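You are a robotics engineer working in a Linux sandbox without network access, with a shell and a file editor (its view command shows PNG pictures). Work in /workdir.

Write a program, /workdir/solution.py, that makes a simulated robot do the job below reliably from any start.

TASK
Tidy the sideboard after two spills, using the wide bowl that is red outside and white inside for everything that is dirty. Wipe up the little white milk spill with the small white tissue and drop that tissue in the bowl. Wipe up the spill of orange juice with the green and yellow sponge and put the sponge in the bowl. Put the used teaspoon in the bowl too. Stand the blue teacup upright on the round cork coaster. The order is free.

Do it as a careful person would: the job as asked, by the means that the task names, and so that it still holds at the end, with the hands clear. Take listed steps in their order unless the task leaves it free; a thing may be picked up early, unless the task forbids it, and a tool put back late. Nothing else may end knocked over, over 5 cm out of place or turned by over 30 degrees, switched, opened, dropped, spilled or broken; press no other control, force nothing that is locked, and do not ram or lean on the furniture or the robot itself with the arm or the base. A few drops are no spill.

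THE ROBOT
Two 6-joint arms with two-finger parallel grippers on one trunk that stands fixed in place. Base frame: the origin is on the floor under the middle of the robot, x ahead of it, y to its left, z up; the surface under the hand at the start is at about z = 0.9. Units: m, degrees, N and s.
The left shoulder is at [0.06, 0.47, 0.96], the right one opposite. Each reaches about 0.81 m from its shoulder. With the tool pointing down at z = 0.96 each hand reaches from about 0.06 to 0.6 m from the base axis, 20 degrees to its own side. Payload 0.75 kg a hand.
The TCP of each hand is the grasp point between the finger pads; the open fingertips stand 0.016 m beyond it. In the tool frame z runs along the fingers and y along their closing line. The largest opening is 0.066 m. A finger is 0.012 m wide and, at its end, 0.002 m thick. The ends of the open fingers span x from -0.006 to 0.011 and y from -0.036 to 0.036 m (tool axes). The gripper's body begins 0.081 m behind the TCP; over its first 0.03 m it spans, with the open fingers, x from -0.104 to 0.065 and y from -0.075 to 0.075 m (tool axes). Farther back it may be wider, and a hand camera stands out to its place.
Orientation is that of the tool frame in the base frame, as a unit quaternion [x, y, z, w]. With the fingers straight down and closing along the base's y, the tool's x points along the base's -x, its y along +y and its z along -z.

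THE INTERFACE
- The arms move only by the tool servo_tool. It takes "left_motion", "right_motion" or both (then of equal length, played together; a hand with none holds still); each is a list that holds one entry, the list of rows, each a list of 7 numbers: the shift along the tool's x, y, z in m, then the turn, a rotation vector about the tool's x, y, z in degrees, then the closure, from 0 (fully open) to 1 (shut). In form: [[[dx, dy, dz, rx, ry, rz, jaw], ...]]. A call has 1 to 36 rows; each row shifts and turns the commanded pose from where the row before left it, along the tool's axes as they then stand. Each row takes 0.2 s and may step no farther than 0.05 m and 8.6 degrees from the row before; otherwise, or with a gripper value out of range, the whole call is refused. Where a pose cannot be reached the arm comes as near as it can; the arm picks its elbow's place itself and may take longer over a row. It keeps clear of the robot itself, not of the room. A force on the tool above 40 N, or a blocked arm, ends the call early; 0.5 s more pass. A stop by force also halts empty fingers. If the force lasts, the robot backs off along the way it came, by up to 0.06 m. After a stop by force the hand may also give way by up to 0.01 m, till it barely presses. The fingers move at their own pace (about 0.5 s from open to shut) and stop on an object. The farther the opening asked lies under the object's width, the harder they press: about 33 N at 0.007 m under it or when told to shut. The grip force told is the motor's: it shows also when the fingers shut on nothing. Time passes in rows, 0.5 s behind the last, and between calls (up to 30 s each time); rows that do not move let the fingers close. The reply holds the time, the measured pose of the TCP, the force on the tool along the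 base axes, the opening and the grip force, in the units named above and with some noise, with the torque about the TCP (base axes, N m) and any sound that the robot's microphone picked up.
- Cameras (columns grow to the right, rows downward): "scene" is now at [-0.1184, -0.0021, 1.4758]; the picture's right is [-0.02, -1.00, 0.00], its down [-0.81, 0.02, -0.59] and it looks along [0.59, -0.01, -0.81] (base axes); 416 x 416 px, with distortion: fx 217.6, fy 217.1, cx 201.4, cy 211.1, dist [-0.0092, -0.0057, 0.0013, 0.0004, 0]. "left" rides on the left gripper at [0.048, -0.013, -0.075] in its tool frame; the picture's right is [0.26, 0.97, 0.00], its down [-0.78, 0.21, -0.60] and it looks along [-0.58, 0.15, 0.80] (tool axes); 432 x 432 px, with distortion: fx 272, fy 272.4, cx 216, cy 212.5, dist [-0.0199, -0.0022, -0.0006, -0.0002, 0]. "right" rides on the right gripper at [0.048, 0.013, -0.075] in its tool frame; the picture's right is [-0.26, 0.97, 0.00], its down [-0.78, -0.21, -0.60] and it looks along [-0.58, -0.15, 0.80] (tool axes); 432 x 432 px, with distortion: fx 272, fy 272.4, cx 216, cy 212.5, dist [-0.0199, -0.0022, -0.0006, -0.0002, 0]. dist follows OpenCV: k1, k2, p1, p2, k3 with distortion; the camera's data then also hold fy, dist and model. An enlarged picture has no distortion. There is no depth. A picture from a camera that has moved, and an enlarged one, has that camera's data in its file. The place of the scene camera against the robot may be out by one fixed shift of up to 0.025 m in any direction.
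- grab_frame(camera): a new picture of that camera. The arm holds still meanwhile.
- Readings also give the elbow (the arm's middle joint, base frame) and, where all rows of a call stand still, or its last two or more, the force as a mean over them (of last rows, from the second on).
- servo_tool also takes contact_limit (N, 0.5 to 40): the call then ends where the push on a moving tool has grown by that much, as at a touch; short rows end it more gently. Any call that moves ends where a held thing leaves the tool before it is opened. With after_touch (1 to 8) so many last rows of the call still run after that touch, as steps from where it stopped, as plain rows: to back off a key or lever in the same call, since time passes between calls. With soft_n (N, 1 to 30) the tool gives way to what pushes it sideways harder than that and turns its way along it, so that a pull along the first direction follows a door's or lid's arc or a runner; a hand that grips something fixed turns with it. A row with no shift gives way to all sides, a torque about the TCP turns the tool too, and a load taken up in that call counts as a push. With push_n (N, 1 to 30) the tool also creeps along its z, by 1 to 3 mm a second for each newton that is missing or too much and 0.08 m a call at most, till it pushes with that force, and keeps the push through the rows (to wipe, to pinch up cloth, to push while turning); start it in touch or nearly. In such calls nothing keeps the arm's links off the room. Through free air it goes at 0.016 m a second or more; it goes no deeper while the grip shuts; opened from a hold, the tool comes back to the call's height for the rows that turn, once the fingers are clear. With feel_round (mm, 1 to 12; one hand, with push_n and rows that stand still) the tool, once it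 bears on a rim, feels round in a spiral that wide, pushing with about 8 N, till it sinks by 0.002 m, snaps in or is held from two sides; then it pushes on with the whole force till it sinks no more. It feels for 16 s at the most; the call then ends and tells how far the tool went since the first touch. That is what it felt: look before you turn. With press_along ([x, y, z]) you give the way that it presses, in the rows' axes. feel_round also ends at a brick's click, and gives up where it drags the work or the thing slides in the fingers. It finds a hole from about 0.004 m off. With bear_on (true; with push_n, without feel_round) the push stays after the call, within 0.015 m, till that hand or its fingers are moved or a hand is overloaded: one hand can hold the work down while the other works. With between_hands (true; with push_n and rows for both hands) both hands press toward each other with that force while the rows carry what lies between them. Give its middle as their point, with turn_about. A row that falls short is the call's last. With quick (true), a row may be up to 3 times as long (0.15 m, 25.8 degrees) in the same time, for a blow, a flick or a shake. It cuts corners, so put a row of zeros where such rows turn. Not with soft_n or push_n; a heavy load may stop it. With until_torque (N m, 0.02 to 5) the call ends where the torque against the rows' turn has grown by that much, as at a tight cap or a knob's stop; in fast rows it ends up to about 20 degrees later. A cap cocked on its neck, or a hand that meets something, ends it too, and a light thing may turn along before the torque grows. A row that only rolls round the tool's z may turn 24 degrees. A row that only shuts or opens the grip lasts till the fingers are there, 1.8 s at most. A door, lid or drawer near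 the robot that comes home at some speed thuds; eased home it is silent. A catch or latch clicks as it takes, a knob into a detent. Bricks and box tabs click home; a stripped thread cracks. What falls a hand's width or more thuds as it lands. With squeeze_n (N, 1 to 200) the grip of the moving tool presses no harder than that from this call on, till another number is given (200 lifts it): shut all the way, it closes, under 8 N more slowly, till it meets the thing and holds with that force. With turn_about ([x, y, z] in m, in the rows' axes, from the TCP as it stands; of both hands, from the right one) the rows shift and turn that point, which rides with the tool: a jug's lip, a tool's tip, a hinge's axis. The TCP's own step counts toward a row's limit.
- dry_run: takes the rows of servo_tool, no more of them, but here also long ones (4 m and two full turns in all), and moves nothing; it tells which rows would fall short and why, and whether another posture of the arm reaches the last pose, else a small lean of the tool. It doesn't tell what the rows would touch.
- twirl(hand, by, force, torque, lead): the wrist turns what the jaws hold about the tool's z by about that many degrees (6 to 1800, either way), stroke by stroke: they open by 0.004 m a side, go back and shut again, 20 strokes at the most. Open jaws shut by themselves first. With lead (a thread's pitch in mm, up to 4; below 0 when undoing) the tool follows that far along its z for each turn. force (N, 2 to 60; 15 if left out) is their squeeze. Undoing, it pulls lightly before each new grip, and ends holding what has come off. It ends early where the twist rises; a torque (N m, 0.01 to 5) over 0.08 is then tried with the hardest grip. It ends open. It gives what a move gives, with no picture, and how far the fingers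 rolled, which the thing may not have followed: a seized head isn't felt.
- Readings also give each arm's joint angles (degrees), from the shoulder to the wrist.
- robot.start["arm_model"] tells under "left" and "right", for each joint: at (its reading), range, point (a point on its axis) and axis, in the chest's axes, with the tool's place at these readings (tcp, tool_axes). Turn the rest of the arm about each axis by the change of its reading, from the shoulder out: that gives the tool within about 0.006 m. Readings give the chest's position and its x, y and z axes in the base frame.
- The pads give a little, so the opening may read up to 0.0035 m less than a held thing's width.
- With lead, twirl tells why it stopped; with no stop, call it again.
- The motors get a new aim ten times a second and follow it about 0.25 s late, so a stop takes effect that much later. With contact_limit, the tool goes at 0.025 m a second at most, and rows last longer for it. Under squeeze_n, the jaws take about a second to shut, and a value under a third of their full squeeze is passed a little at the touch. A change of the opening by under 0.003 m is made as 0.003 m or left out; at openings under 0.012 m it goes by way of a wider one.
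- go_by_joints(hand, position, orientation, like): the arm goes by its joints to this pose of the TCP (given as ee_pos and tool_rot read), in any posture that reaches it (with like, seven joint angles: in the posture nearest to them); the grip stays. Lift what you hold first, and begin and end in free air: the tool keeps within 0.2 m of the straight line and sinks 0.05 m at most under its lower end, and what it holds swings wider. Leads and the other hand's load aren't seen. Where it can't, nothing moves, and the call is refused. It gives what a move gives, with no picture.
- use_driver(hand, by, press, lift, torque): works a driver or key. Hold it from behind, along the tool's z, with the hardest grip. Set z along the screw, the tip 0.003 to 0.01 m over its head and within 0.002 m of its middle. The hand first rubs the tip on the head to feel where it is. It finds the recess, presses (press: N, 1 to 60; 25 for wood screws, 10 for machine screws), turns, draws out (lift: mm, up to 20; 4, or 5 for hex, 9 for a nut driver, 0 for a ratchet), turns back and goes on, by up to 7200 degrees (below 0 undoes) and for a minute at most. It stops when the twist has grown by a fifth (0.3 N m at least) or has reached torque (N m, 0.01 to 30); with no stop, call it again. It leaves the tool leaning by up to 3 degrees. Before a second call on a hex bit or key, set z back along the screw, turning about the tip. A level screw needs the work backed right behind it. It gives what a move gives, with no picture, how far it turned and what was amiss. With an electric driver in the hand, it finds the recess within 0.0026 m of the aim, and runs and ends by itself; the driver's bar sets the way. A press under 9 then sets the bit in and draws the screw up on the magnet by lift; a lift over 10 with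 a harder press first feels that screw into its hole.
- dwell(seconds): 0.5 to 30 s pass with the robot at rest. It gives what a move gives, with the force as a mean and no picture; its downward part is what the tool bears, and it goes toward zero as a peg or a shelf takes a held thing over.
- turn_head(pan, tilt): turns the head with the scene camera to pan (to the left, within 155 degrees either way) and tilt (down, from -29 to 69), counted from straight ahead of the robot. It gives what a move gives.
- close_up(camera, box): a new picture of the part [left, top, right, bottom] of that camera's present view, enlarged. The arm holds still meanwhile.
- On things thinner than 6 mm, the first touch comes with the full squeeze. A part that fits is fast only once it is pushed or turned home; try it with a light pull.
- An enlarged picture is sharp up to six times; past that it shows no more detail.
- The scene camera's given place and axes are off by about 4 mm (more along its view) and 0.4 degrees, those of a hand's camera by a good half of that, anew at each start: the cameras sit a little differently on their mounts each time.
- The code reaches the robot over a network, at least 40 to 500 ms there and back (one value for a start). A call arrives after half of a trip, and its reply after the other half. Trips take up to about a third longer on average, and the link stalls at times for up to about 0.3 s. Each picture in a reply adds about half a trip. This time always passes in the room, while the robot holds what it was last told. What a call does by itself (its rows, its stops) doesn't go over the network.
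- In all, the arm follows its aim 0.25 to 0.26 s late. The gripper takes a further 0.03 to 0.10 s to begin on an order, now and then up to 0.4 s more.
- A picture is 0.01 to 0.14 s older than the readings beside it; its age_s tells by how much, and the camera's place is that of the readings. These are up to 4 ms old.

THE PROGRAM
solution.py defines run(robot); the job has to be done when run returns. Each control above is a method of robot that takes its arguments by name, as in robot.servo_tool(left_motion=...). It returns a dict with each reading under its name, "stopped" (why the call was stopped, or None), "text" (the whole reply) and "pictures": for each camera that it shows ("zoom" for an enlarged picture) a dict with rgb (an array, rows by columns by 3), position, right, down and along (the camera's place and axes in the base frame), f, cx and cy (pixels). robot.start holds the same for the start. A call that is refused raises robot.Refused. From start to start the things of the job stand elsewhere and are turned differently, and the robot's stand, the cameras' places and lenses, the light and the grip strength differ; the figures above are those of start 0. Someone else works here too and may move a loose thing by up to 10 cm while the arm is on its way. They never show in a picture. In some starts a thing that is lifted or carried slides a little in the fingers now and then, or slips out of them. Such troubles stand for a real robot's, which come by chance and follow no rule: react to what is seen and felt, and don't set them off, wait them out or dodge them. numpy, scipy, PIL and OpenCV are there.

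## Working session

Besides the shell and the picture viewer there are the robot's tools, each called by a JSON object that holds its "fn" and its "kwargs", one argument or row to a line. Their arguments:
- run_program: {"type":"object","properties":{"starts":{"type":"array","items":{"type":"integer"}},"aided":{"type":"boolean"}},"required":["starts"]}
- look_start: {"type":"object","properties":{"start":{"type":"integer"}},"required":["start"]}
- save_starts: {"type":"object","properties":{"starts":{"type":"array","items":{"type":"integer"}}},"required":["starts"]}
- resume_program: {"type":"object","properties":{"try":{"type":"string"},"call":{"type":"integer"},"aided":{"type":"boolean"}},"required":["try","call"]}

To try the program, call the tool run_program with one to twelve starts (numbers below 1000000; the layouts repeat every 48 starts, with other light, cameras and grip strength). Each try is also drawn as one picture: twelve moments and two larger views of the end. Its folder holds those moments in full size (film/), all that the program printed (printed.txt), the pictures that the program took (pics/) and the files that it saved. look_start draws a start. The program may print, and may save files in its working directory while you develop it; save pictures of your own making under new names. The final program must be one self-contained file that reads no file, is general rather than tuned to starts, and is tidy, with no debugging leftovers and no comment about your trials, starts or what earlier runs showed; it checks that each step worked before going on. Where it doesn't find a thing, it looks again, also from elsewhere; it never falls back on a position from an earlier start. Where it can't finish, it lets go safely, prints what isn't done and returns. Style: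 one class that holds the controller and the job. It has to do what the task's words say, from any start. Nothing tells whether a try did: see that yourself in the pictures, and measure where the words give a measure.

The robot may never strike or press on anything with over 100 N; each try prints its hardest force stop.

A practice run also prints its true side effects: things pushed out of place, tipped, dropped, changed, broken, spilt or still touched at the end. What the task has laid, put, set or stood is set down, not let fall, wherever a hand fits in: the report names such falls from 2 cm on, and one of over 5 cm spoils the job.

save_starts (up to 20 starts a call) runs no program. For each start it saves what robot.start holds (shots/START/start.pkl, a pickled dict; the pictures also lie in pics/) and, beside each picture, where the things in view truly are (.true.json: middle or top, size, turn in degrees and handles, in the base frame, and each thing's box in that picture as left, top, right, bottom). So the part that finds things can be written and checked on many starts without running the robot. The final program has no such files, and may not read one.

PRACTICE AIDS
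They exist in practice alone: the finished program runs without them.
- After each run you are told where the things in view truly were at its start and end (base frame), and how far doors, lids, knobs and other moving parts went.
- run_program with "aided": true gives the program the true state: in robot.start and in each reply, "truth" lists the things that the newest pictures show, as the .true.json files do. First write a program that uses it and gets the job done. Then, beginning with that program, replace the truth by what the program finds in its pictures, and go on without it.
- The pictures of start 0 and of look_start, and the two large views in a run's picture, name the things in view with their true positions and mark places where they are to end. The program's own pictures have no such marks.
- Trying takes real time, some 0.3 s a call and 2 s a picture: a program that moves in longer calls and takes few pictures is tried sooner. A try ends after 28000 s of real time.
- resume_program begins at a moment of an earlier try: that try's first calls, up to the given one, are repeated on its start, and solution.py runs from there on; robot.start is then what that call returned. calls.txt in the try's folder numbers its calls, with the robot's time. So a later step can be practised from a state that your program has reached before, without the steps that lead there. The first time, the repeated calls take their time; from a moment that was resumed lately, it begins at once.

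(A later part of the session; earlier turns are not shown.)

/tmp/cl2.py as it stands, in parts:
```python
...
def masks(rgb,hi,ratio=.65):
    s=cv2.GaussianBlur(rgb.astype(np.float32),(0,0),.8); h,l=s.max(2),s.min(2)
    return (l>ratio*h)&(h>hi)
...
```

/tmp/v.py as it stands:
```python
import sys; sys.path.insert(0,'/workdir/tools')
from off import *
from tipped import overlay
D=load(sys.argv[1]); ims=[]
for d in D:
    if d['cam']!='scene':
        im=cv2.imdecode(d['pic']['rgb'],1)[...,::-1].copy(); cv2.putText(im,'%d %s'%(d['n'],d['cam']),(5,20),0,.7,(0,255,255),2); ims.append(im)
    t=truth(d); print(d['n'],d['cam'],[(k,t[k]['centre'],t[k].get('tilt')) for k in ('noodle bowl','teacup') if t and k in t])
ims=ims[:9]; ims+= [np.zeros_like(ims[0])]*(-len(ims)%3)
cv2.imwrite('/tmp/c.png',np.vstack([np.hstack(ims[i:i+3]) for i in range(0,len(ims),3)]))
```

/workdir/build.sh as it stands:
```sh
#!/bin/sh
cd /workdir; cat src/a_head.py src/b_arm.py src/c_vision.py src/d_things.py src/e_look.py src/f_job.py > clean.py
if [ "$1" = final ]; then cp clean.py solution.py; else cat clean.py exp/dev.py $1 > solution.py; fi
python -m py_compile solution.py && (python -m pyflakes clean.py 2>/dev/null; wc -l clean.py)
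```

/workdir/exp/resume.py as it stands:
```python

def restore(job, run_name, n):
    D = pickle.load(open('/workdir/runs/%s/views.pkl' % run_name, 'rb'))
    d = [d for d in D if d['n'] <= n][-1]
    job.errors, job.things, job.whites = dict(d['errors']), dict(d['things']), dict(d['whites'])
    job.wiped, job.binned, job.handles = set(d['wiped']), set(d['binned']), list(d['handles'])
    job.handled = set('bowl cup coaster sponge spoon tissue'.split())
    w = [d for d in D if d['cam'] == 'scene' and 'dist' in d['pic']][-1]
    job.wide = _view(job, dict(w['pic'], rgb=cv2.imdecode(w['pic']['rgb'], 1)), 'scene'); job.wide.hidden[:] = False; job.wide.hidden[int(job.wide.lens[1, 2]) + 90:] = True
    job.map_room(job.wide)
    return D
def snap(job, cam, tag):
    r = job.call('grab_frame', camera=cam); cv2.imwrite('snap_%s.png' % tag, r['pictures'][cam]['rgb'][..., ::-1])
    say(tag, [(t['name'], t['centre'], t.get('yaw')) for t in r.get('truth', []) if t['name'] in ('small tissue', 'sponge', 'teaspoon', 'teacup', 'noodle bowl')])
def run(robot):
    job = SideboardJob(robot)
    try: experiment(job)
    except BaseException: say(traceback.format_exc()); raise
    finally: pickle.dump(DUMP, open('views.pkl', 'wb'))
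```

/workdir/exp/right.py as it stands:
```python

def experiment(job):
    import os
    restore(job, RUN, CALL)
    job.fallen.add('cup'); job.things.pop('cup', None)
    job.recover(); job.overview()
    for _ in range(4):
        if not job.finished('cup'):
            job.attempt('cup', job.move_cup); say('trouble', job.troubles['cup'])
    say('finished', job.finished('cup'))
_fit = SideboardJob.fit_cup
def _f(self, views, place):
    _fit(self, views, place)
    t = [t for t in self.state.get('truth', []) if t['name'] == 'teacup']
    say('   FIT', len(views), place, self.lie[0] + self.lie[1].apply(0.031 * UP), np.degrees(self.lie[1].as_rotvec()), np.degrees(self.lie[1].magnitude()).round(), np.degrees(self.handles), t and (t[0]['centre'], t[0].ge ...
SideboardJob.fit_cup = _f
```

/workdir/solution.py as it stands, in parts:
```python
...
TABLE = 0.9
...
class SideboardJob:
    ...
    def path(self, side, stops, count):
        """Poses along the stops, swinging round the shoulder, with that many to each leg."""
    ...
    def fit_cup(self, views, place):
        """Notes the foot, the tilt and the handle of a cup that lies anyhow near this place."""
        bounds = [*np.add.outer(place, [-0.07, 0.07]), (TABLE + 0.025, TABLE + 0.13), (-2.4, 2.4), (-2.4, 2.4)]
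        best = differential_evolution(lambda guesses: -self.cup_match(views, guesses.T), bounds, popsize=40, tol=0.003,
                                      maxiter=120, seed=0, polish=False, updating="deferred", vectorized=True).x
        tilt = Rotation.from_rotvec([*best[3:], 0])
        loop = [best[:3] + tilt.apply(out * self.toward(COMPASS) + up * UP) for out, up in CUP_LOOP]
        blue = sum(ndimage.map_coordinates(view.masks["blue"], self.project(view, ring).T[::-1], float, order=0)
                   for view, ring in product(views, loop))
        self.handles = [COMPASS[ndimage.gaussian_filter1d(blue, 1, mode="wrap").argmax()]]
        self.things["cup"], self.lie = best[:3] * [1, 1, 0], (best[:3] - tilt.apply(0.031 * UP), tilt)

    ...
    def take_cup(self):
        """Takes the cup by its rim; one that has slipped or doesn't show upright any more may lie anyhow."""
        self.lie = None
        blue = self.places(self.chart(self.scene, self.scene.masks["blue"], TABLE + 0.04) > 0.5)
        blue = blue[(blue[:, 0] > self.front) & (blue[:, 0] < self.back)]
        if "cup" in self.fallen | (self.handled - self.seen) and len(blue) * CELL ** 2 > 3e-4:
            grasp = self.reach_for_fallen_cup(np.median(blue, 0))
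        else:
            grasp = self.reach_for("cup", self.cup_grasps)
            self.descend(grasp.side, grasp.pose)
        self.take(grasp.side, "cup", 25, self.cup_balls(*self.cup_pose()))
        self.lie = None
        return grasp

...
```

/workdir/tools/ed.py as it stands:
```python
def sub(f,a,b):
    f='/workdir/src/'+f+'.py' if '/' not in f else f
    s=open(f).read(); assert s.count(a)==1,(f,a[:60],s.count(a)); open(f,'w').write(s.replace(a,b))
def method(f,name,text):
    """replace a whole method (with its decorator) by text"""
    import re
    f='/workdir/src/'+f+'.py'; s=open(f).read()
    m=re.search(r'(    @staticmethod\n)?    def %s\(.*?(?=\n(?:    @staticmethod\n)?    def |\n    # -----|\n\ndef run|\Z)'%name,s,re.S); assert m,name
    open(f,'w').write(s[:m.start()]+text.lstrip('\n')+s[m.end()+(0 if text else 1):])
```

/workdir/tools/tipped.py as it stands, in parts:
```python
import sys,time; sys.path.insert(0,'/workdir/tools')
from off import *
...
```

{"fn": "resume_program", "kwargs": {
  "try": "050_start990",
  "call": 396,
  "aided": true
}}

```text
start 990: the program ran to its end; ended at 673 s after 46 calls; force stops 0; side effects: none; picture: runs/052_start990/film.png
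truly, at the start (base frame, m): small tissue middle [0.409, -0.083, 0.905], its own corners [[0.348, -0.063, 0.9], [0.39, -0.151, 0.9], [0.475, -0.113, 0.906], [0.429, -0.017, 0.9]], 92% lying open; noodle bowl middle [0.37, 0.09, 0.942], turned -90.0 degrees; teaspoon middle [0.576, 0.283, 0.907], turned 18.0 degrees; sponge middle [0.301, 0.242, 0.916]; teacup middle [0.358, -0.234, 0.931], turned -34.0 degrees; coaster top [0.566, 0.088, 0.906], turned 111.0 degrees; purple towel middle [0.578, -0.568, 1.111], its own corners [[0.589, -0.306, 0.903], [0.48, -0.881, 0.906], [0.689, -0.922, 1.101], [0.701, -0.26, 1.101]], 24% lying open; spare vacuum jug middle [0.595, -0.405, 1.067], turned 107.0 degrees; spare vacuum jug middle [0.595, -0.58, 1.067], turned 107.0 degrees; coaster middle [0.566, 0.088, 0.903], turned 111.0 degrees; spare vacuum jug middle [0.594, -0.755, 1.055], turned 107.0 degrees
truly, at the end (base frame, m): noodle bowl middle [0.37, 0.09, 0.942], turned -90.0 degrees; teaspoon middle [0.375, 0.154, 0.96], turned -80.0 degrees; sponge middle [0.377, 0.095, 0.948]; teacup middle [0.575, 0.083, 0.937], turned -50.0 degrees; water jug lid middle [0.552, 0.62, 1.226], turned to -0.0 degrees (shut 0.0, open 80.0); water jug middle [0.532, 0.624, 1.058], turned -11.0 degrees; purple towel middle [0.578, -0.568, 1.111], its own corners [[0.589, -0.306, 0.903], [0.48, -0.881, 0.906], [0.689, -0.922, 1.101], [0.701, -0.26, 1.101]], 24% lying open; spare vacuum jug middle [0.594, -0.755, 1.055], turned 107.0 degrees; spare vacuum jug middle [0.595, -0.58, 1.067], turned 107.0 degrees
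truly, parts that move: water jug lid turns from 0 (shut) to 80 (open) degrees: -0 at the start, -0 to -0 on the way, -0 at the end; centre drawer slides from 0 (shut) to 268 (open) mm: 0 at the start, 0 to 0 on the way, 0 at the end; jug end drawer slides from 0 (shut) to 268 (open) mm: 0 at the start, 0 to 0 on the way, 0 at the end
```

```bash
cd /workdir; cut -c1-200 runs/052_start990/log.txt | tail -18; grep -n "#34[89]\|#35[0-8]" runs/046_start95/log.txt | cut -c1-200; echo "RUN, CALL = '046_start95', 355" > /tmp/which.py; cat exp/resume.py exp/right.py /tmp/which.py > /tmp/x.py; ./build.sh /tmp/x.py
```

```text
 624.2 #17 travel right [0.170 -0.660 1.160 h-60 r0 l0] ->  @[0.168 -0.660 1.157 h-59 r-0 l-0] g0.0660 F[ -3.   7. -10.]
 629.7 #18 travel left [0.309 -0.049 1.000 h55 r-18 l-19] ->  @[0.306 -0.044 0.989 h54 r-17 l-18] g0.0500 F[-6.  9.  1.]
 634.0 #21 line left [0.311 -0.073 0.936 h55 r-18 l-19] 0.006 ->  @[0.311 -0.072 0.930 h55 r-17 l-19] g0.0500 F[-9. 20. -1.]
 635.8 #23 reach_for_fallen_cup [ 0.324 -0.117] -> {side=left grip=(left, -1, 0.698) opening=0.040 pose=[0.311 -0.073 0.936 h55 r-18 l-19] heading=0.698 relay=None costs=(18.219, 7.072)} cpu4.8
 641.9 #26 lift left 0.050 ->  @[0.303 -0.062 0.952 h54 r-17 l-18] g0.0065 F[ 12. -23.  -2.]
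 641.9 #26 take left cup 25 arr(2, 4) ->  @[0.303 -0.062 0.952 h54 r-17 l-18] g0.0065 F[ 12. -23.  -2.]
 651.8 #28 travel left [0.587 0.118 0.996 h-30 r-8 l40] (coaster) ->  @[0.582 0.121 0.982 h-30 r-7 l38] g0.0065 F[-18.  12.  -3.]
 651.8 #31 survey  -> bowl[0.372 0.087] sponge[0.392 0.092 0.074] H[40.] 
 654.8 #33 line left [0.587 0.118 0.975 h-30 r-8 l40] 0.010 ->  @[0.590 0.115 0.969 h-31 r-8 l41] g0.0057 F[ 2. -2.  5.]
 661.1 #40 descend left [0.587 0.118 0.956 h-30 r-8 l40] ->  @[0.587 0.120 0.959 h-29 r-8 l40] g0.0057 F[-1.  2.  4.]
 665.2 #42 lift left 0.090 ->  @[0.565 0.130 1.016 h-30 r-7 l35] g0.0395 F[ 1.  1. -9.]
 665.2 #42 let_go left 0.040 ->  @[0.565 0.130 1.016 h-30 r-7 l35] g0.0395 F[ 1.  1. -9.]
 665.2 #42 move_cup  ->  cpu5.2
 671.7 #43 travel left [0.170 0.660 1.160 h60 r0 l0] ->  @[0.170 0.658 1.160 h60 r-0 l0] g0.0395 F[ -5.  -7. -12.]
 671.7 #46 survey  -> bowl[0.372 0.087] cup[0.567 0.088] sponge[0.392 0.092 0.075] H[-48.] 
 671.7 #46 overview  ->  
trouble it didn't end as it should
finished True
203: 595.5 #350 lift left 0.050 ->  @[0.269 -0.092 0.978 h-80 r8 l27] g0.0048 F[ -3.   5. -11.]
204: 595.5 #350 take left cup 25 arr(2, 4) ->  @[0.269 -0.092 0.978 h-80 r8 l27] g0.0048 F[ -3.   5. -11.]
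206: 600.1 #351 !! travel: RuntimeError('the cup slipped out of the hand')
207: 600.1 #351 recover  -> 
208: 607.5 #352 travel left [0.170 0.660 1.160 h60 r0 l0] ->  @[0.166 0.660 1.152 h60 r-1 l-1] g0.0000 F[ -4.  -9. -13.]
209: 607.5 #355 survey  -> bowl[0.372 0.092] coaster[0.58  0.144] sponge[0.387 0.108 1.149] H[114.] 
210: 607.5 #355 overview  ->  
211: 616.7 #356 travel left [0.412 0.128 1.099 h-44 r0 l18] ->  @[0.407 0.130 1.101 h-44 r-0 l18] g0.0660 F[-14.  13. -12.]
1628 clean.py
```

{"fn": "resume_program", "kwargs": {
  "try": "046_start95",
  "call": 355,
  "aided": true
}}

```text
start 95: the program ran to its end; ended at 712 s after 46 calls; force stops 0; side effects: none; picture: runs/053_start95/film.png
truly, at the start (base frame, m): small tissue middle [0.409, -0.083, 0.905], its own corners [[0.348, -0.063, 0.9], [0.39, -0.151, 0.9], [0.475, -0.113, 0.906], [0.429, -0.017, 0.9]], 92% lying open; noodle bowl middle [0.37, 0.09, 0.942], turned -90.0 degrees; teaspoon middle [0.477, 0.392, 0.907], turned 160.0 degrees; sponge middle [0.295, 0.245, 0.916]; teacup middle [0.278, -0.198, 0.931], turned 89.0 degrees; coaster top [0.58, 0.143, 0.906], turned -4.0 degrees; purple towel middle [0.578, -0.568, 1.111], its own corners [[0.589, -0.306, 0.903], [0.48, -0.881, 0.906], [0.689, -0.922, 1.101], [0.701, -0.26, 1.101]], 24% lying open; spare vacuum jug middle [0.595, -0.405, 1.067], turned 107.0 degrees; spare vacuum jug middle [0.595, -0.58, 1.067], turned 107.0 degrees; coaster middle [0.58, 0.143, 0.903], turned -4.0 degrees; spare vacuum jug middle [0.594, -0.755, 1.055], turned 107.0 degrees
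truly, at the end (base frame, m): small tissue middle [0.347, 0.073, 0.925], its own corners [[0.323, 0.078, 0.928], [0.371, 0.046, 0.925], [0.387, 0.076, 0.915], [0.353, 0.078, 0.923]], 20% lying open; noodle bowl middle [0.369, 0.09, 0.942], turned -89.0 degrees; teaspoon middle [0.391, 0.072, 0.947], turned 150.0 degrees; sponge middle [0.36, 0.094, 0.959]; teacup middle [0.593, 0.141, 0.937], turned -9.0 degrees; coaster top [0.581, 0.144, 0.906], turned -5.0 degrees; water jug lid middle [0.552, 0.62, 1.226], turned to -0.0 degrees (shut 0.0, open 80.0); water jug middle [0.532, 0.624, 1.058], turned -11.0 degrees; purple towel middle [0.578, -0.568, 1.111], its own corners [[0.589, -0.306, 0.903], [0.48, -0.881, 0.906], [0.689, -0.922, 1.101], [0.701, -0.26, 1.101]], 24% lying open; spare vacuum jug middle [0.594, -0.755, 1.055], turned 107.0 degrees
truly, parts that move: water jug lid turns from 0 (shut) to 80 (open) degrees: -0 at the start, -0 to -0 on the way, -0 at the end; jug end drawer slides from 0 (shut) to 268 (open) mm: 0 at the start, 0 to 0 on the way, 0 at the end; centre drawer slides from 0 (shut) to 268 (open) mm: 0 at the start, 0 to 0 on the way, 0 at the end
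```

```bash
cd /workdir; cut -c1-220 runs/053_start95/log.txt; mkdir -p /tmp/src_v10 && cp src/* /tmp/src_v10/; python /tmp/v.py 053_start95
```

```text
 609.3 #0 map_room  -> front 0.224 jugs [array([0.556, 0.642])]
 609.3 #0 recover  -> 
 609.3 #3 survey  -> bowl[0.371 0.091] coaster[0.58  0.144] sponge[0.386 0.108 1.148] H[114.] 
 609.3 #3 overview  ->  
 619.9 #4 travel left [0.419 0.202 1.098 h-79 r5 l7] ->  @[0.423 0.204 1.093 h-79 r5 l6] g0.0660 F[-15.   9. -12.]
 626.7 #7 travel left [0.337 0.118 1.098 h-9 r-5 l7] ->  @[0.346 0.118 1.080 h-8 r-3 l6] g0.0660 F[ -3.   4. -10.]
 633.6 #10 travel left [0.170 0.660 1.160 h60 r0 l0] ->  @[0.172 0.658 1.161 h60 r0 l0] g0.0660 F[ -4.  -8. -13.]
 639.1 #11 travel right [0.316 -0.006 1.057 h19 r16 l22] ->  @[0.312 -0.010 1.047 h20 r15 l21] g0.0656 F[ -8. -17.  -8.]
 645.0 #14 travel right [0.418 -0.080 1.057 h89 r-16 l22] ->  @[0.418 -0.077 1.032 h90 r-15 l19] g0.0656 F[16. 18.  6.]
   FIT 5 [0.458 0.083] [0.42  0.087 0.987] [-37.347  -1.203   0.   ] 37.0 [90.] ([0.415, 0.092, 0.98], 38, 98.0)
 657.9 #17 travel right [0.170 -0.660 1.160 h-60 r0 l0] ->  @[0.171 -0.657 1.156 h-59 r0 l0] g0.0656 F[ -4.   7. -12.]
 662.8 #18 travel left [0.418 0.084 1.086 h33 r-25 l12] ->  @[0.421 0.089 1.078 h33 r-24 l12] g0.0496 F[-13.  15. -10.]
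 667.7 #21 line left [0.440 0.071 1.023 h33 r-25 l12] 0.006 ->  @[0.438 0.071 1.031 h33 r-26 l11] g0.0496 F[ 1. -2.  6.]
 668.9 #22 reach_for_fallen_cup [0.458 0.083] -> {side=left grip=(left, 1, 0.524) opening=0.040 pose=[0.440 0.071 1.023 h33 r-25 l12] heading=0.524 relay=None costs=(5.066, 4.578)} cpu4.0
 675.5 #25 lift left 0.050 ->  @[0.440 0.073 1.066 h33 r-24 l12] g0.0051 F[-16.  17. -13.]
 675.5 #25 take left cup 25 arr(2, 4) ->  @[0.440 0.073 1.066 h33 r-24 l12] g0.0051 F[-16.  17. -13.]
 682.9 #26 travel left [0.542 0.130 0.996 h-70 r8 l30] (coaster) ->  @[0.545 0.139 0.987 h-69 r7 l28] g0.0051 F[-20.  12.  -6.]
 682.9 #29 survey  -> bowl[0.371 0.092] coaster[0.58  0.144] sponge[0.398 0.104 1.149] H[90.] 
 687.5 #31 line left [0.542 0.130 0.978 h-70 r8 l30] 0.010 ->  @[0.546 0.128 0.975 h-70 r9 l31] g0.0051 F[ 4. -2.  6.]
 697.9 #40 descend left [0.542 0.130 0.956 h-70 r8 l30] ->  @[0.541 0.130 0.953 h-70 r8 l30] g0.0048 F[-12.   7.   0.]
 702.5 #42 lift left 0.090 ->  @[0.526 0.143 1.012 h-71 r6 l26] g0.0398 F[-2.  1. -8.]
 702.5 #42 let_go left 0.040 ->  @[0.526 0.143 1.012 h-71 r6 l26] g0.0398 F[-2.  1. -8.]
 702.5 #42 move_cup  ->  cpu4.5
 710.0 #43 travel left [0.170 0.660 1.160 h60 r0 l0] ->  @[0.172 0.661 1.157 h60 r-0 l-1] g0.0398 F[ -2.  -4. -12.]
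 710.0 #46 survey  -> bowl[0.371 0.092] coaster[0.58  0.144] cup[0.58  0.144] sponge[0.398 0.104 1.148] H[ 11. 191.] 
 710.0 #46 overview  ->  
trouble it didn't end as it should
finished True
3 scene [('noodle bowl', [0.369, 0.09, 0.942], 0), ('teacup', [0.415, 0.092, 0.98], 38)]
6 left [('noodle bowl', [0.369, 0.09, 0.942], 0), ('teacup', [0.415, 0.092, 0.98], 38)]
9 left [('noodle bowl', [0.369, 0.09, 0.942], 0), ('teacup', [0.415, 0.092, 0.98], 38)]
13 right [('noodle bowl', [0.369, 0.09, 0.942], 0), ('teacup', [0.415, 0.092, 0.98], 38)]
16 right [('noodle bowl', [0.369, 0.09, 0.942], 0), ('teacup', [0.415, 0.092, 0.98], 38)]
29 scene [('noodle bowl', [0.369, 0.09, 0.942], 0), ('teacup', [0.591, 0.153, 0.97], 3)]
46 scene [('noodle bowl', [0.369, 0.09, 0.942], 0), ('teacup', [0.593, 0.141, 0.937], 0)]
```

View /workdir/runs/053_start95/film.png

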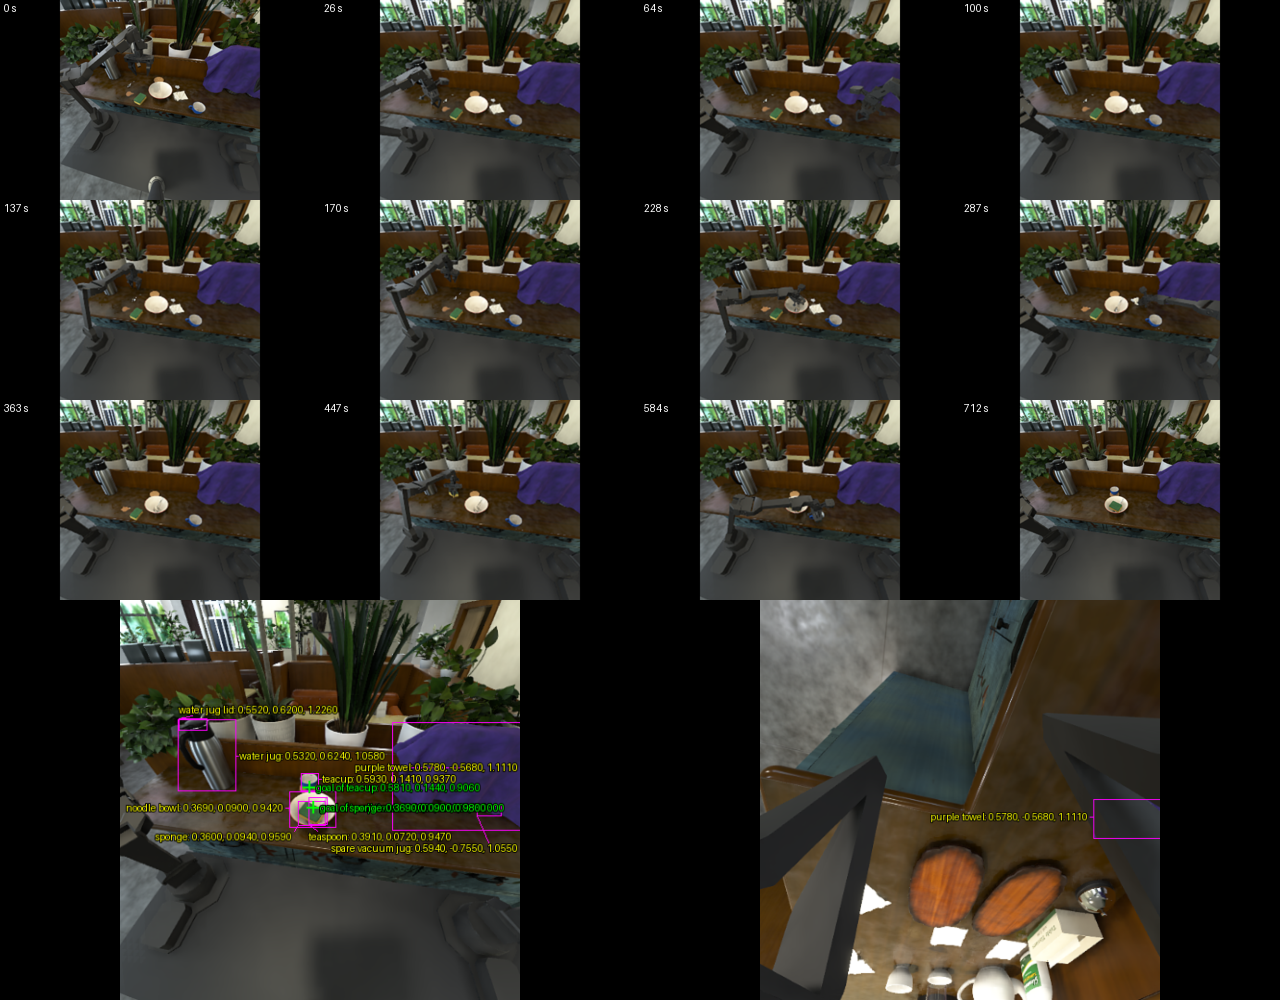

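```bash
cd /workdir; python - <<'EOF'
import sys; sys.path.insert(0,'/workdir/tools')
from ed import *
sub('d_things','np.add.outer(place, [-0.07, 0.07])','np.add.outer(place, [-0.08, 0.08])')
sub('f_job','self.scene.masks["blue"], TABLE + 0.04)','self.scene.masks["blue"], TABLE + 0.05)')
EOF
./build.sh final; awk 'length>120{print FILENAME": "FNR}' solution.py; grep -n "open(\|pickle\|truth\|say(" solution.py; cp src/* /tmp/src_v10/; cp solution.py /tmp/solution_v10.py; ls runs | sed 's/.*start//' | sort -n | uniq | tail -5
```

```text
1628 clean.py
989
990
992
994
998
```

{"fn": "run_program", "kwargs": {
  "starts": [2017,2021,2026,2030,2033,2037,2041,2046,2050,2054,2059,2062],
  "aided": false
}}

```text
start 2017: the program ran to its end; ended at 670 s after 417 calls; force stops 0; side effects: none; picture: runs/054_start2017/film.png
truly, at the start (base frame, m): small tissue middle [0.459, -0.083, 0.905], its own corners [[0.398, -0.063, 0.9], [0.44, -0.151, 0.9], [0.525, -0.113, 0.906], [0.479, -0.017, 0.9]], 92% lying open; noodle bowl middle [0.42, 0.09, 0.942], turned -90.0 degrees; teaspoon middle [0.573, 0.368, 0.907], turned -53.0 degrees; sponge middle [0.349, 0.259, 0.916]; teacup middle [0.399, -0.237, 0.931], turned -31.0 degrees; coaster top [0.661, 0.221, 0.906], turned -70.0 degrees; purple towel middle [0.628, -0.568, 1.111], its own corners [[0.639, -0.306, 0.903], [0.53, -0.881, 0.906], [0.739, -0.922, 1.101], [0.751, -0.26, 1.101]], 24% lying open; spare vacuum jug middle [0.645, -0.405, 1.067], turned 107.0 degrees; spare vacuum jug middle [0.645, -0.58, 1.067], turned 107.0 degrees; spare vacuum jug middle [0.644, -0.755, 1.055], turned 107.0 degrees
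truly, at the end (base frame, m): small tissue middle [0.406, 0.074, 0.916], its own corners [[0.385, 0.084, 0.915], [0.409, 0.046, 0.927], [0.442, 0.087, 0.91], [0.396, 0.087, 0.915]], 15% lying open; noodle bowl middle [0.42, 0.09, 0.942], turned -89.0 degrees; teaspoon middle [0.373, 0.114, 0.956], turned -29.0 degrees; sponge middle [0.413, 0.095, 0.95]; teacup middle [0.667, 0.202, 0.937], turned -66.0 degrees; water jug lid middle [0.602, 0.62, 1.226], turned to -0.0 degrees (shut 0.0, open 80.0); water jug middle [0.582, 0.624, 1.058], turned -11.0 degrees
truly, parts that move: water jug lid turns from 0 (shut) to 80 (open) degrees: -0 at the start, -0 to -0 on the way, -0 at the end; jug end drawer slides from 0 (shut) to 268 (open) mm: 0 at the start, 0 to 0 on the way, 0 at the end; centre drawer slides from 0 (shut) to 268 (open) mm: 0 at the start, 0 to 0 on the way, 0 at the end

start 2021: the program ran to its end; ended at 374 s after 293 calls; force stops 0; side effects: none; picture: runs/054_start2021/film.png
truly, at the start (base frame, m): small tissue middle [0.409, -0.283, 0.905], its own corners [[0.348, -0.263, 0.9], [0.39, -0.351, 0.9], [0.475, -0.313, 0.906], [0.429, -0.217, 0.9]], 92% lying open; noodle bowl middle [0.313, -0.104, 0.942], turned -1.0 degrees; teaspoon middle [0.484, 0.173, 0.907], turned -111.0 degrees; sponge middle [0.298, 0.049, 0.916]; teacup middle [0.287, -0.317, 0.931], turned -98.0 degrees; coaster top [0.579, -0.056, 0.906], turned 98.0 degrees; water jug lid middle [0.552, 0.42, 1.226], turned to -0.0 degrees (shut 0.0, open 80.0); water jug middle [0.533, 0.423, 1.058], turned -11.0 degrees; coaster middle [0.579, -0.056, 0.903], turned 98.0 degrees; centre drawer middle [0.404, -0.289, 0.748], slid to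 0.0 (shut 0.0, open 0.268)
truly, at the end (base frame, m): noodle bowl middle [0.313, -0.104, 0.942], turned -1.0 degrees; teaspoon middle [0.3, -0.13, 0.948], turned 78.0 degrees; sponge middle [0.31, -0.104, 0.956]; teacup middle [0.575, -0.07, 0.937], turned -86.0 degrees; purple towel middle [0.577, -0.768, 1.111], its own corners [[0.589, -0.506, 0.903], [0.48, -1.081, 0.906], [0.689, -1.122, 1.101], [0.701, -0.46, 1.101]], 24% lying open; spare vacuum jug middle [0.595, -0.78, 1.067], turned 107.0 degrees
truly, parts that move: water jug lid turns from 0 (shut) to 80 (open) degrees: -0 at the start, -0 to -0 on the way, -0 at the end; centre drawer slides from 0 (shut) to 268 (open) mm: 0 at the start, 0 to 0 on the way, 0 at the end; jug end drawer slides from 0 (shut) to 268 (open) mm: 0 at the start, 0 to 0 on the way, 0 at the end

start 2026: the program ran to its end; ended at 420 s after 329 calls; force stops 0; side effects: none; picture: runs/054_start2026/film.png
truly, at the start (base frame, m): small tissue middle [0.409, -0.083, 0.905], its own corners [[0.348, -0.063, 0.9], [0.39, -0.151, 0.9], [0.475, -0.113, 0.906], [0.429, -0.017, 0.9]], 92% lying open; noodle bowl middle [0.375, 0.082, 0.942], turned 180.0 degrees; teaspoon middle [0.536, 0.274, 0.907], turned 165.0 degrees; sponge middle [0.342, 0.252, 0.916]; teacup middle [0.33, -0.237, 0.931], turned -37.0 degrees; coaster top [0.584, 0.157, 0.906], turned -170.0 degrees; purple towel middle [0.578, -0.568, 1.111], its own corners [[0.589, -0.306, 0.903], [0.48, -0.881, 0.906], [0.689, -0.922, 1.101], [0.701, -0.26, 1.101]], 24% lying open; spare vacuum jug middle [0.595, -0.405, 1.067], turned 107.0 degrees; spare vacuum jug middle [0.595, -0.58, 1.067], turned 107.0 degrees; coaster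 middle [0.584, 0.157, 0.903], turned -170.0 degrees; spare vacuum jug middle [0.594, -0.755, 1.055], turned 107.0 degrees
truly, at the end (base frame, m): small tissue middle [0.361, 0.066, 0.92], its own corners [[0.343, 0.086, 0.912], [0.37, 0.043, 0.923], [0.391, 0.043, 0.925], [0.365, 0.084, 0.917]], 18% lying open; noodle bowl middle [0.375, 0.082, 0.942], turned -180.0 degrees; teaspoon middle [0.403, 0.1, 0.95], turned -151.0 degrees; sponge middle [0.376, 0.066, 0.961]; teacup middle [0.593, 0.163, 0.937], turned 12.0 degrees; water jug lid middle [0.552, 0.62, 1.226], turned to -0.0 degrees (shut 0.0, open 80.0); water jug middle [0.532, 0.624, 1.058], turned -11.0 degrees; purple towel middle [0.578, -0.568, 1.111], its own corners [[0.589, -0.306, 0.903], [0.48, -0.881, 0.906], [0.689, -0.922, 1.101], [0.701, -0.26, 1.101]], 24% lying open; spare vacuum jug middle [0.594, -0.755, 1.055], turned 107.0 degrees; spare vacuum jug middle [0.595, -0.58, 1.067], turned 107.0 degrees
truly, parts that move: water jug lid turns from 0 (shut) to 80 (open) degrees: -0 at the start, -0 to -0 on the way, -0 at the end; jug end drawer slides from 0 (shut) to 268 (open) mm: 0 at the start, 0 to 0 on the way, 0 at the end; centre drawer slides from 0 (shut) to 268 (open) mm: 0 at the start, 0 to 0 on the way, 0 at the end

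start 2030: the program ran to its end; ended at 437 s after 333 calls; force stops 0; side effects: none; picture: runs/054_start2030/film.png
truly, at the start (base frame, m): small tissue middle [0.409, -0.083, 0.905], its own corners [[0.348, -0.063, 0.9], [0.39, -0.151, 0.9], [0.475, -0.113, 0.906], [0.429, -0.017, 0.9]], 92% lying open; noodle bowl middle [0.37, 0.09, 0.942], turned -90.0 degrees; teaspoon middle [0.474, 0.426, 0.907], turned -89.0 degrees; sponge middle [0.405, 0.262, 0.916]; teacup middle [0.304, -0.203, 0.931], turned 175.0 degrees; coaster top [0.605, 0.109, 0.906], turned -115.0 degrees; purple towel middle [0.578, -0.568, 1.111], its own corners [[0.589, -0.306, 0.903], [0.48, -0.881, 0.906], [0.689, -0.922, 1.101], [0.701, -0.26, 1.101]], 24% lying open; spare vacuum jug middle [0.595, -0.405, 1.067], turned 107.0 degrees; spare vacuum jug middle [0.595, -0.58, 1.067], turned 107.0 degrees; spare vacuum jug middle [0.594, -0.755, 1.055], turned 107.0 degrees; coaster middle [0.605, 0.109, 0.903], turned -115.0 degrees
truly, at the end (base frame, m): small tissue middle [0.357, 0.07, 0.921], its own corners [[0.335, 0.074, 0.926], [0.362, 0.057, 0.948], [0.402, 0.062, 0.924], [0.352, 0.082, 0.908]], 21% lying open; noodle bowl middle [0.37, 0.09, 0.942], turned -90.0 degrees; teaspoon middle [0.408, 0.08, 0.952], turned 166.0 degrees; sponge middle [0.362, 0.095, 0.96]; teacup middle [0.596, 0.122, 0.937], turned 131.0 degrees; water jug lid middle [0.552, 0.62, 1.226], turned to -0.0 degrees (shut 0.0, open 80.0); water jug middle [0.532, 0.624, 1.058], turned -11.0 degrees; purple towel middle [0.578, -0.568, 1.111], its own corners [[0.589, -0.306, 0.903], [0.48, -0.881, 0.906], [0.689, -0.922, 1.101], [0.701, -0.26, 1.101]], 24% lying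 open; spare vacuum jug middle [0.595, -0.58, 1.067], turned 107.0 degrees; spare vacuum jug middle [0.594, -0.755, 1.055], turned 107.0 degrees
truly, parts that move: water jug lid turns from 0 (shut) to 80 (open) degrees: -0 at the start, -0 to -0 on the way, -0 at the end; jug end drawer slides from 0 (shut) to 268 (open) mm: 0 at the start, 0 to 0 on the way, 0 at the end; centre drawer slides from 0 (shut) to 268 (open) mm: 0 at the start, 0 to 0 on the way, 0 at the end; towel end drawer slides from 0 (shut) to 268 (open) mm: 0 at the start, 0 to 0 on the way, 0 at the end

start 2033: the program ran to its end; ended at 429 s after 312 calls; force stops 0; side effects: none; picture: runs/054_start2033/film.png
truly, at the start (base frame, m): small tissue middle [0.409, -0.033, 0.905], its own corners [[0.348, -0.013, 0.9], [0.39, -0.101, 0.9], [0.475, -0.063, 0.906], [0.429, 0.033, 0.9]], 92% lying open; noodle bowl middle [0.37, 0.14, 0.942], turned -90.0 degrees; teaspoon middle [0.526, 0.428, 0.907], turned 170.0 degrees; sponge middle [0.346, 0.291, 0.916]; teacup middle [0.383, -0.181, 0.931], turned -82.0 degrees; coaster top [0.558, 0.177, 0.906], turned 121.0 degrees; purple towel middle [0.578, -0.518, 1.111], its own corners [[0.589, -0.256, 0.903], [0.48, -0.831, 0.906], [0.689, -0.872, 1.101], [0.701, -0.21, 1.101]], 24% lying open; spare vacuum jug middle [0.595, -0.53, 1.067], turned 107.0 degrees; spare vacuum jug middle [0.595, -0.355, 1.067], turned 107.0 degrees; spare vacuum jug middle [0.594, -0.705, 1.055], turned 107.0 degrees; coaster middle [0.558, 0.177, 0.903], turned 121.0 degrees; towel end drawer middle [0.404, -0.58, 0.748], slid to 0.0 (shut 0.0, open 0.268)
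truly, at the end (base frame, m): small tissue middle [0.374, 0.115, 0.922], its own corners [[0.349, 0.106, 0.921], [0.399, 0.099, 0.946], [0.395, 0.123, 0.912], [0.353, 0.137, 0.924]], 21% lying open; noodle bowl middle [0.369, 0.141, 0.942], turned -90.0 degrees; teaspoon middle [0.394, 0.128, 0.947], turned 149.0 degrees; sponge middle [0.37, 0.148, 0.955]; teacup middle [0.555, 0.167, 0.937], turned -94.0 degrees; water jug lid middle [0.552, 0.67, 1.226], turned to -0.0 degrees (shut 0.0, open 80.0); water jug middle [0.532, 0.674, 1.058], turned -11.0 degrees; purple towel middle [0.578, -0.518, 1.111], its own corners [[0.589, -0.256, 0.903], [0.48, -0.831, 0.906], [0.689, -0.872, 1.101], [0.701, -0.21, 1.101]], 24% lying open; spare vacuum jug middle [0.594, -0.705, 1.055], turned 107.0 degrees
truly, parts that move: towel end drawer slides from 0 (shut) to 268 (open) mm: 0 at the start, 0 to 0 on the way, 0 at the end; water jug lid turns from 0 (shut) to 80 (open) degrees: -0 at the start, -0 to -0 on the way, -0 at the end; jug end drawer slides from 0 (shut) to 268 (open) mm: 0 at the start, 0 to 0 on the way, 0 at the end; centre drawer slides from 0 (shut) to 268 (open) mm: 0 at the start, 0 to 0 on the way, 0 at the end

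start 2037: the program ran to its end; ended at 468 s after 333 calls; force stops 0; side effects: none; picture: runs/054_start2037/film.png
truly, at the start (base frame, m): small tissue middle [0.459, -0.133, 0.905], its own corners [[0.398, -0.113, 0.9], [0.44, -0.201, 0.9], [0.525, -0.163, 0.906], [0.479, -0.067, 0.9]], 92% lying open; noodle bowl middle [0.42, 0.04, 0.942], turned -90.0 degrees; teaspoon middle [0.586, 0.357, 0.907], turned 87.0 degrees; sponge middle [0.443, 0.204, 0.916]; teacup middle [0.371, -0.279, 0.931], turned -13.0 degrees; coaster top [0.586, 0.093, 0.906], turned 87.0 degrees; spare vacuum jug middle [0.645, -0.455, 1.067], turned 107.0 degrees; purple towel middle [0.628, -0.618, 1.111], its own corners [[0.639, -0.356, 0.903], [0.53, -0.931, 0.906], [0.739, -0.972, 1.101], [0.751, -0.31, 1.101]], 24% lying open; spare vacuum jug middle [0.645, -0.63, 1.067], turned 107.0 degrees; coaster middle [0.586, 0.093, 0.903], turned 87.0 degrees
truly, at the end (base frame, m): small tissue middle [0.392, 0.038, 0.919], its own corners [[0.384, 0.032, 0.928], [0.385, 0.011, 0.927], [0.41, 0.022, 0.908], [0.382, 0.041, 0.918]], 15% lying open; noodle bowl middle [0.42, 0.04, 0.942], turned -90.0 degrees; teaspoon middle [0.451, 0.023, 0.95], turned 149.0 degrees; sponge middle [0.419, 0.038, 0.955]; teacup middle [0.587, 0.075, 0.937], turned -41.0 degrees; water jug lid middle [0.602, 0.57, 1.226], turned to -0.0 degrees (shut 0.0, open 80.0); water jug middle [0.582, 0.574, 1.058], turned -11.0 degrees
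truly, parts that move: water jug lid turns from 0 (shut) to 80 (open) degrees: -0 at the start, -0 to -0 on the way, -0 at the end; jug end drawer slides from 0 (shut) to 268 (open) mm: 0 at the start, 0 to 0 on the way, 0 at the end; centre drawer slides from 0 (shut) to 268 (open) mm: 0 at the start, 0 to 0 on the way, 0 at the end; towel end drawer slides from 0 (shut) to 268 (open) mm: 0 at the start, 0 to 0 on the way, 0 at the end

start 2041: the program ran to its end; ended at 391 s after 297 calls; force stops 0; side effects: none; picture: runs/054_start2041/film.png
truly, at the start (base frame, m): small tissue middle [0.409, 0.017, 0.905], its own corners [[0.348, 0.037, 0.9], [0.39, -0.051, 0.9], [0.475, -0.013, 0.906], [0.429, 0.083, 0.9]], 92% lying open; noodle bowl middle [0.36, 0.187, 0.942], turned -178.0 degrees; teaspoon middle [0.545, 0.524, 0.907], turned -45.0 degrees; sponge middle [0.344, 0.339, 0.916]; teacup middle [0.281, -0.064, 0.931], turned 82.0 degrees; coaster top [0.622, 0.238, 0.906], turned 84.0 degrees; purple towel middle [0.578, -0.468, 1.111], its own corners [[0.589, -0.206, 0.903], [0.48, -0.781, 0.906], [0.689, -0.822, 1.101], [0.701, -0.16, 1.101]], 24% lying open; spare vacuum jug middle [0.595, -0.48, 1.067], turned 107.0 degrees; spare vacuum jug middle [0.595, -0.305, 1.067], turned 107.0 degrees; towel end drawer middle [0.404, -0.53, 0.748], slid to 0.0 (shut 0.0, open 0.268); coaster middle [0.622, 0.238, 0.903], turned 84.0 degrees
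truly, at the end (base frame, m): small tissue middle [0.356, 0.158, 0.924], its own corners [[0.333, 0.162, 0.916], [0.337, 0.143, 0.948], [0.388, 0.152, 0.929], [0.334, 0.174, 0.939]], 17% lying open; noodle bowl middle [0.36, 0.187, 0.942], turned -178.0 degrees; teaspoon middle [0.327, 0.168, 0.952], turned 35.0 degrees; sponge middle [0.364, 0.195, 0.963]; teacup middle [0.61, 0.249, 0.937], turned 114.0 degrees; water jug lid middle [0.552, 0.72, 1.226], turned to -0.0 degrees (shut 0.0, open 80.0); water jug middle [0.532, 0.724, 1.058], turned -11.0 degrees; spare vacuum jug middle [0.594, -0.655, 1.055], turned 107.0 degrees; wooden serving board middle [0.25, -1.02, 0.909], turned -86.0 degrees
truly, parts that move: towel end drawer slides from 0 (shut) to 268 (open) mm: 0 at the start, 0 to 0 on the way, 0 at the end; water jug lid turns from 0 (shut) to 80 (open) degrees: -0 at the start, -0 to -0 on the way, -0 at the end; jug end drawer slides from 0 (shut) to 268 (open) mm: 0 at the start, 0 to 0 on the way, 0 at the end; centre drawer slides from 0 (shut) to 268 (open) mm: 0 at the start, 0 to 0 on the way, 0 at the end

start 2046: the program ran to its end; ended at 555 s after 335 calls; force stops 0; side effects: none; picture: runs/054_start2046/film.png
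truly, at the start (base frame, m): small tissue middle [0.409, -0.083, 0.905], its own corners [[0.348, -0.063, 0.9], [0.39, -0.151, 0.9], [0.475, -0.113, 0.906], [0.429, -0.017, 0.9]], 92% lying open; noodle bowl middle [0.37, 0.09, 0.942], turned -90.0 degrees; teaspoon middle [0.576, 0.283, 0.907], turned 18.0 degrees; sponge middle [0.301, 0.242, 0.916]; teacup middle [0.358, -0.234, 0.931], turned -34.0 degrees; coaster top [0.566, 0.088, 0.906], turned 111.0 degrees; purple towel middle [0.578, -0.568, 1.111], its own corners [[0.589, -0.306, 0.903], [0.48, -0.881, 0.906], [0.689, -0.922, 1.101], [0.701, -0.26, 1.101]], 24% lying open; spare vacuum jug middle [0.595, -0.405, 1.067], turned 107.0 degrees; spare vacuum jug middle [0.595, -0.58, 1.067], turned 107.0 degrees; spare vacuum jug middle [0.594, -0.755, 1.055], turned 107.0 degrees; coaster middle [0.566, 0.088, 0.903], turned 111.0 degrees
truly, at the end (base frame, m): small tissue middle [0.341, 0.071, 0.927], its own corners [[0.319, 0.077, 0.934], [0.312, 0.076, 0.943], [0.35, 0.04, 0.945], [0.35, 0.058, 0.917]], 21% lying open; noodle bowl middle [0.37, 0.09, 0.942], turned -90.0 degrees; teaspoon middle [0.375, 0.12, 0.949], turned -94.0 degrees; sponge middle [0.363, 0.079, 0.962]; teacup middle [0.567, 0.08, 0.937], turned -44.0 degrees; water jug lid middle [0.552, 0.62, 1.226], turned to -0.0 degrees (shut 0.0, open 80.0); water jug middle [0.532, 0.624, 1.058], turned -11.0 degrees; purple towel middle [0.578, -0.568, 1.111], its own corners [[0.589, -0.306, 0.903], [0.48, -0.881, 0.906], [0.689, -0.922, 1.101], [0.701, -0.26, 1.101]], 24% lying open; spare vacuum jug middle [0.595, -0.58, 1.067], turned 107.0 degrees; spare vacuum jug middle [0.594, -0.755, 1.055], turned 107.0 degrees
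truly, parts that move: water jug lid turns from 0 (shut) to 80 (open) degrees: -0 at the start, -0 to -0 on the way, -0 at the end; jug end drawer slides from 0 (shut) to 268 (open) mm: 0 at the start, 0 to 0 on the way, 0 at the end; centre drawer slides from 0 (shut) to 268 (open) mm: 0 at the start, 0 to 0 on the way, 0 at the end

start 2050: the program ran to its end; ended at 423 s after 296 calls; force stops 0; side effects: none; picture: runs/054_start2050/film.png
truly, at the start (base frame, m): small tissue middle [0.409, -0.183, 0.905], its own corners [[0.348, -0.163, 0.9], [0.39, -0.251, 0.9], [0.475, -0.213, 0.906], [0.429, -0.117, 0.9]], 92% lying open; noodle bowl middle [0.37, -0.01, 0.942], turned -90.0 degrees; teaspoon middle [0.561, 0.243, 0.907], turned -46.0 degrees; sponge middle [0.287, 0.158, 0.916]; teacup middle [0.317, -0.323, 0.931], turned -92.0 degrees; coaster top [0.545, -0.025, 0.906], turned 99.0 degrees; coaster middle [0.545, -0.025, 0.903], turned 99.0 degrees
truly, at the end (base frame, m): small tissue middle [0.364, -0.014, 0.928], its own corners [[0.335, 0.003, 0.948], [0.359, -0.037, 0.938], [0.398, -0.036, 0.918], [0.371, -0.003, 0.928]], 24% lying open; noodle bowl middle [0.37, -0.01, 0.942], turned -91.0 degrees; teaspoon middle [0.337, -0.001, 0.949], turned -39.0 degrees; sponge middle [0.371, -0.006, 0.956]; teacup middle [0.545, -0.04, 0.937], turned -101.0 degrees; coaster top [0.545, -0.025, 0.906], turned 99.0 degrees; purple towel middle [0.577, -0.668, 1.111], its own corners [[0.589, -0.406, 0.903], [0.48, -0.981, 0.906], [0.689, -1.022, 1.101], [0.701, -0.36, 1.101]], 24% lying open; water jug lid middle [0.552, 0.52, 1.226], turned to -0.0 degrees (shut 0.0, open 80.0); water jug middle [0.533, 0.523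, 1.058], turned -11.0 degrees; spare vacuum jug middle [0.595, -0.68, 1.067], turned 107.0 degrees
truly, parts that move: water jug lid turns from 0 (shut) to 80 (open) degrees: -0 at the start, -0 to -0 on the way, -0 at the end; jug end drawer slides from 0 (shut) to 268 (open) mm: 0 at the start, 0 to 0 on the way, 0 at the end; centre drawer slides from 0 (shut) to 268 (open) mm: 0 at the start, 0 to 0 on the way, 0 at the end; towel end drawer slides from 0 (shut) to 268 (open) mm: 0 at the start, 0 to 0 on the way, 0 at the end

start 2054: the program ran to its end; ended at 426 s after 339 calls; force stops 0; side effects: none; picture: runs/054_start2054/film.png
truly, at the start (base frame, m): small tissue middle [0.409, -0.183, 0.905], its own corners [[0.348, -0.163, 0.9], [0.39, -0.251, 0.9], [0.475, -0.213, 0.906], [0.429, -0.117, 0.9]], 92% lying open; noodle bowl middle [0.37, -0.01, 0.942], turned -90.0 degrees; teaspoon middle [0.469, 0.171, 0.907], turned 95.0 degrees; sponge middle [0.295, 0.171, 0.916]; teacup middle [0.386, -0.316, 0.931], turned -88.0 degrees; coaster top [0.597, 0.098, 0.906], turned 63.0 degrees; coaster middle [0.597, 0.098, 0.903], turned 63.0 degrees
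truly, at the end (base frame, m): small tissue middle [0.36, -0.009, 0.917], its own corners [[0.346, -0.007, 0.908], [0.36, -0.037, 0.913], [0.392, -0.024, 0.932], [0.36, 0.011, 0.912]], 16% lying open; noodle bowl middle [0.37, -0.01, 0.942], turned -90.0 degrees; teaspoon middle [0.407, -0.027, 0.953], turned 138.0 degrees; sponge middle [0.369, -0.007, 0.956]; teacup middle [0.597, 0.086, 0.937], turned -73.0 degrees; purple towel middle [0.577, -0.668, 1.111], its own corners [[0.589, -0.406, 0.903], [0.48, -0.981, 0.906], [0.689, -1.022, 1.101], [0.701, -0.36, 1.101]], 24% lying open; water jug lid middle [0.552, 0.52, 1.226], turned to -0.0 degrees (shut 0.0, open 80.0); water jug middle [0.533, 0.523, 1.058], turned -11.0 degrees; spare vacuum jug middle [0.595, -0.68, 1.067], turned 107.0 degrees
truly, parts that move: water jug lid turns from 0 (shut) to 80 (open) degrees: -0 at the start, -0 to -0 on the way, -0 at the end; jug end drawer slides from 0 (shut) to 268 (open) mm: 0 at the start, 0 to 0 on the way, 0 at the end; centre drawer slides from 0 (shut) to 268 (open) mm: 0 at the start, 0 to 0 on the way, 0 at the end

start 2059: the program ran to its end; ended at 494 s after 298 calls; force stops 0; side effects: none; picture: runs/054_start2059/film.png
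truly, at the start (base frame, m): small tissue middle [0.409, -0.183, 0.905], its own corners [[0.348, -0.163, 0.9], [0.39, -0.251, 0.9], [0.475, -0.213, 0.906], [0.429, -0.117, 0.9]], 92% lying open; noodle bowl middle [0.319, 0.011, 0.942], turned 88.0 degrees; teaspoon middle [0.557, 0.195, 0.907], turned -100.0 degrees; sponge middle [0.354, 0.16, 0.916]; teacup middle [0.308, -0.334, 0.931], turned 18.0 degrees; coaster top [0.546, 0.031, 0.906], turned -30.0 degrees; coaster middle [0.546, 0.031, 0.903], turned -30.0 degrees
truly, at the end (base frame, m): noodle bowl middle [0.319, 0.011, 0.942], turned 88.0 degrees; teaspoon middle [0.294, 0.024, 0.948], turned -39.0 degrees; sponge middle [0.324, 0.005, 0.959]; teacup middle [0.557, 0.03, 0.937], turned 5.0 degrees; water jug middle [0.532, 0.524, 1.058], turned -11.0 degrees; water jug lid middle [0.552, 0.52, 1.226], turned to -0.0 degrees (shut 0.0, open 80.0); purple towel middle [0.578, -0.668, 1.111], its own corners [[0.589, -0.406, 0.903], [0.48, -0.981, 0.906], [0.689, -1.022, 1.101], [0.701, -0.36, 1.101]], 24% lying open; spare vacuum jug middle [0.595, -0.68, 1.067], turned 107.0 degrees
truly, parts that move: water jug lid turns from 0 (shut) to 80 (open) degrees: -0 at the start, -0 to -0 on the way, -0 at the end; jug end drawer slides from 0 (shut) to 268 (open) mm: 0 at the start, 0 to 0 on the way, 0 at the end; centre drawer slides from 0 (shut) to 268 (open) mm: 0 at the start, 0 to 0 on the way, 0 at the end; towel end drawer slides from 0 (shut) to 268 (open) mm: 0 at the start, 0 to 0 on the way, 0 at the end

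start 2062: the program ran to its end; ended at 503 s after 343 calls; force stops 0; side effects: none; picture: runs/054_start2062/film.png
truly, at the start (base frame, m): small tissue middle [0.409, -0.133, 0.905], its own corners [[0.348, -0.113, 0.9], [0.39, -0.201, 0.9], [0.475, -0.163, 0.906], [0.429, -0.067, 0.9]], 92% lying open; noodle bowl middle [0.37, 0.04, 0.942], turned -90.0 degrees; teaspoon middle [0.547, 0.284, 0.907], turned 89.0 degrees; sponge middle [0.389, 0.216, 0.916]; teacup middle [0.323, -0.273, 0.931], turned 175.0 degrees; coaster top [0.552, 0.124, 0.906], turned -159.0 degrees; coaster middle [0.552, 0.124, 0.903], turned -159.0 degrees; centre drawer middle [0.404, -0.139, 0.748], slid to 0.0 (shut 0.0, open 0.268)
truly, at the end (base frame, m): small tissue middle [0.377, 0.022, 0.931], its own corners [[0.368, 0.039, 0.92], [0.387, 0.033, 0.925], [0.391, -0.001, 0.932], [0.387, 0.03, 0.941]], 14% lying open; noodle bowl middle [0.37, 0.04, 0.942], turned -90.0 degrees; teaspoon middle [0.4, 0.024, 0.95], turned 149.0 degrees; sponge middle [0.369, 0.04, 0.956]; teacup middle [0.541, 0.132, 0.937], turned 135.0 degrees; purple towel middle [0.577, -0.618, 1.111], its own corners [[0.589, -0.356, 0.903], [0.48, -0.931, 0.906], [0.689, -0.972, 1.101], [0.701, -0.31, 1.101]], 24% lying open; water jug lid middle [0.552, 0.57, 1.226], turned to -0.0 degrees (shut 0.0, open 80.0); water jug middle [0.533, 0.573, 1.058], turned -11.0 degrees; spare vacuum jug middle [0.595, -0.63, 1.067], turned 107.0 degrees
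truly, parts that move: centre drawer slides from 0 (shut) to 268 (open) mm: 0 at the start, 0 to 0 on the way, 0 at the end; water jug lid turns from 0 (shut) to 80 (open) degrees: -0 at the start, -0 to -0 on the way, -0 at the end; jug end drawer slides from 0 (shut) to 268 (open) mm: 0 at the start, 0 to 0 on the way, 0 at the end; towel end drawer slides from 0 (shut) to 268 (open) mm: 0 at the start, 0 to 0 on the way, 0 at the end
```

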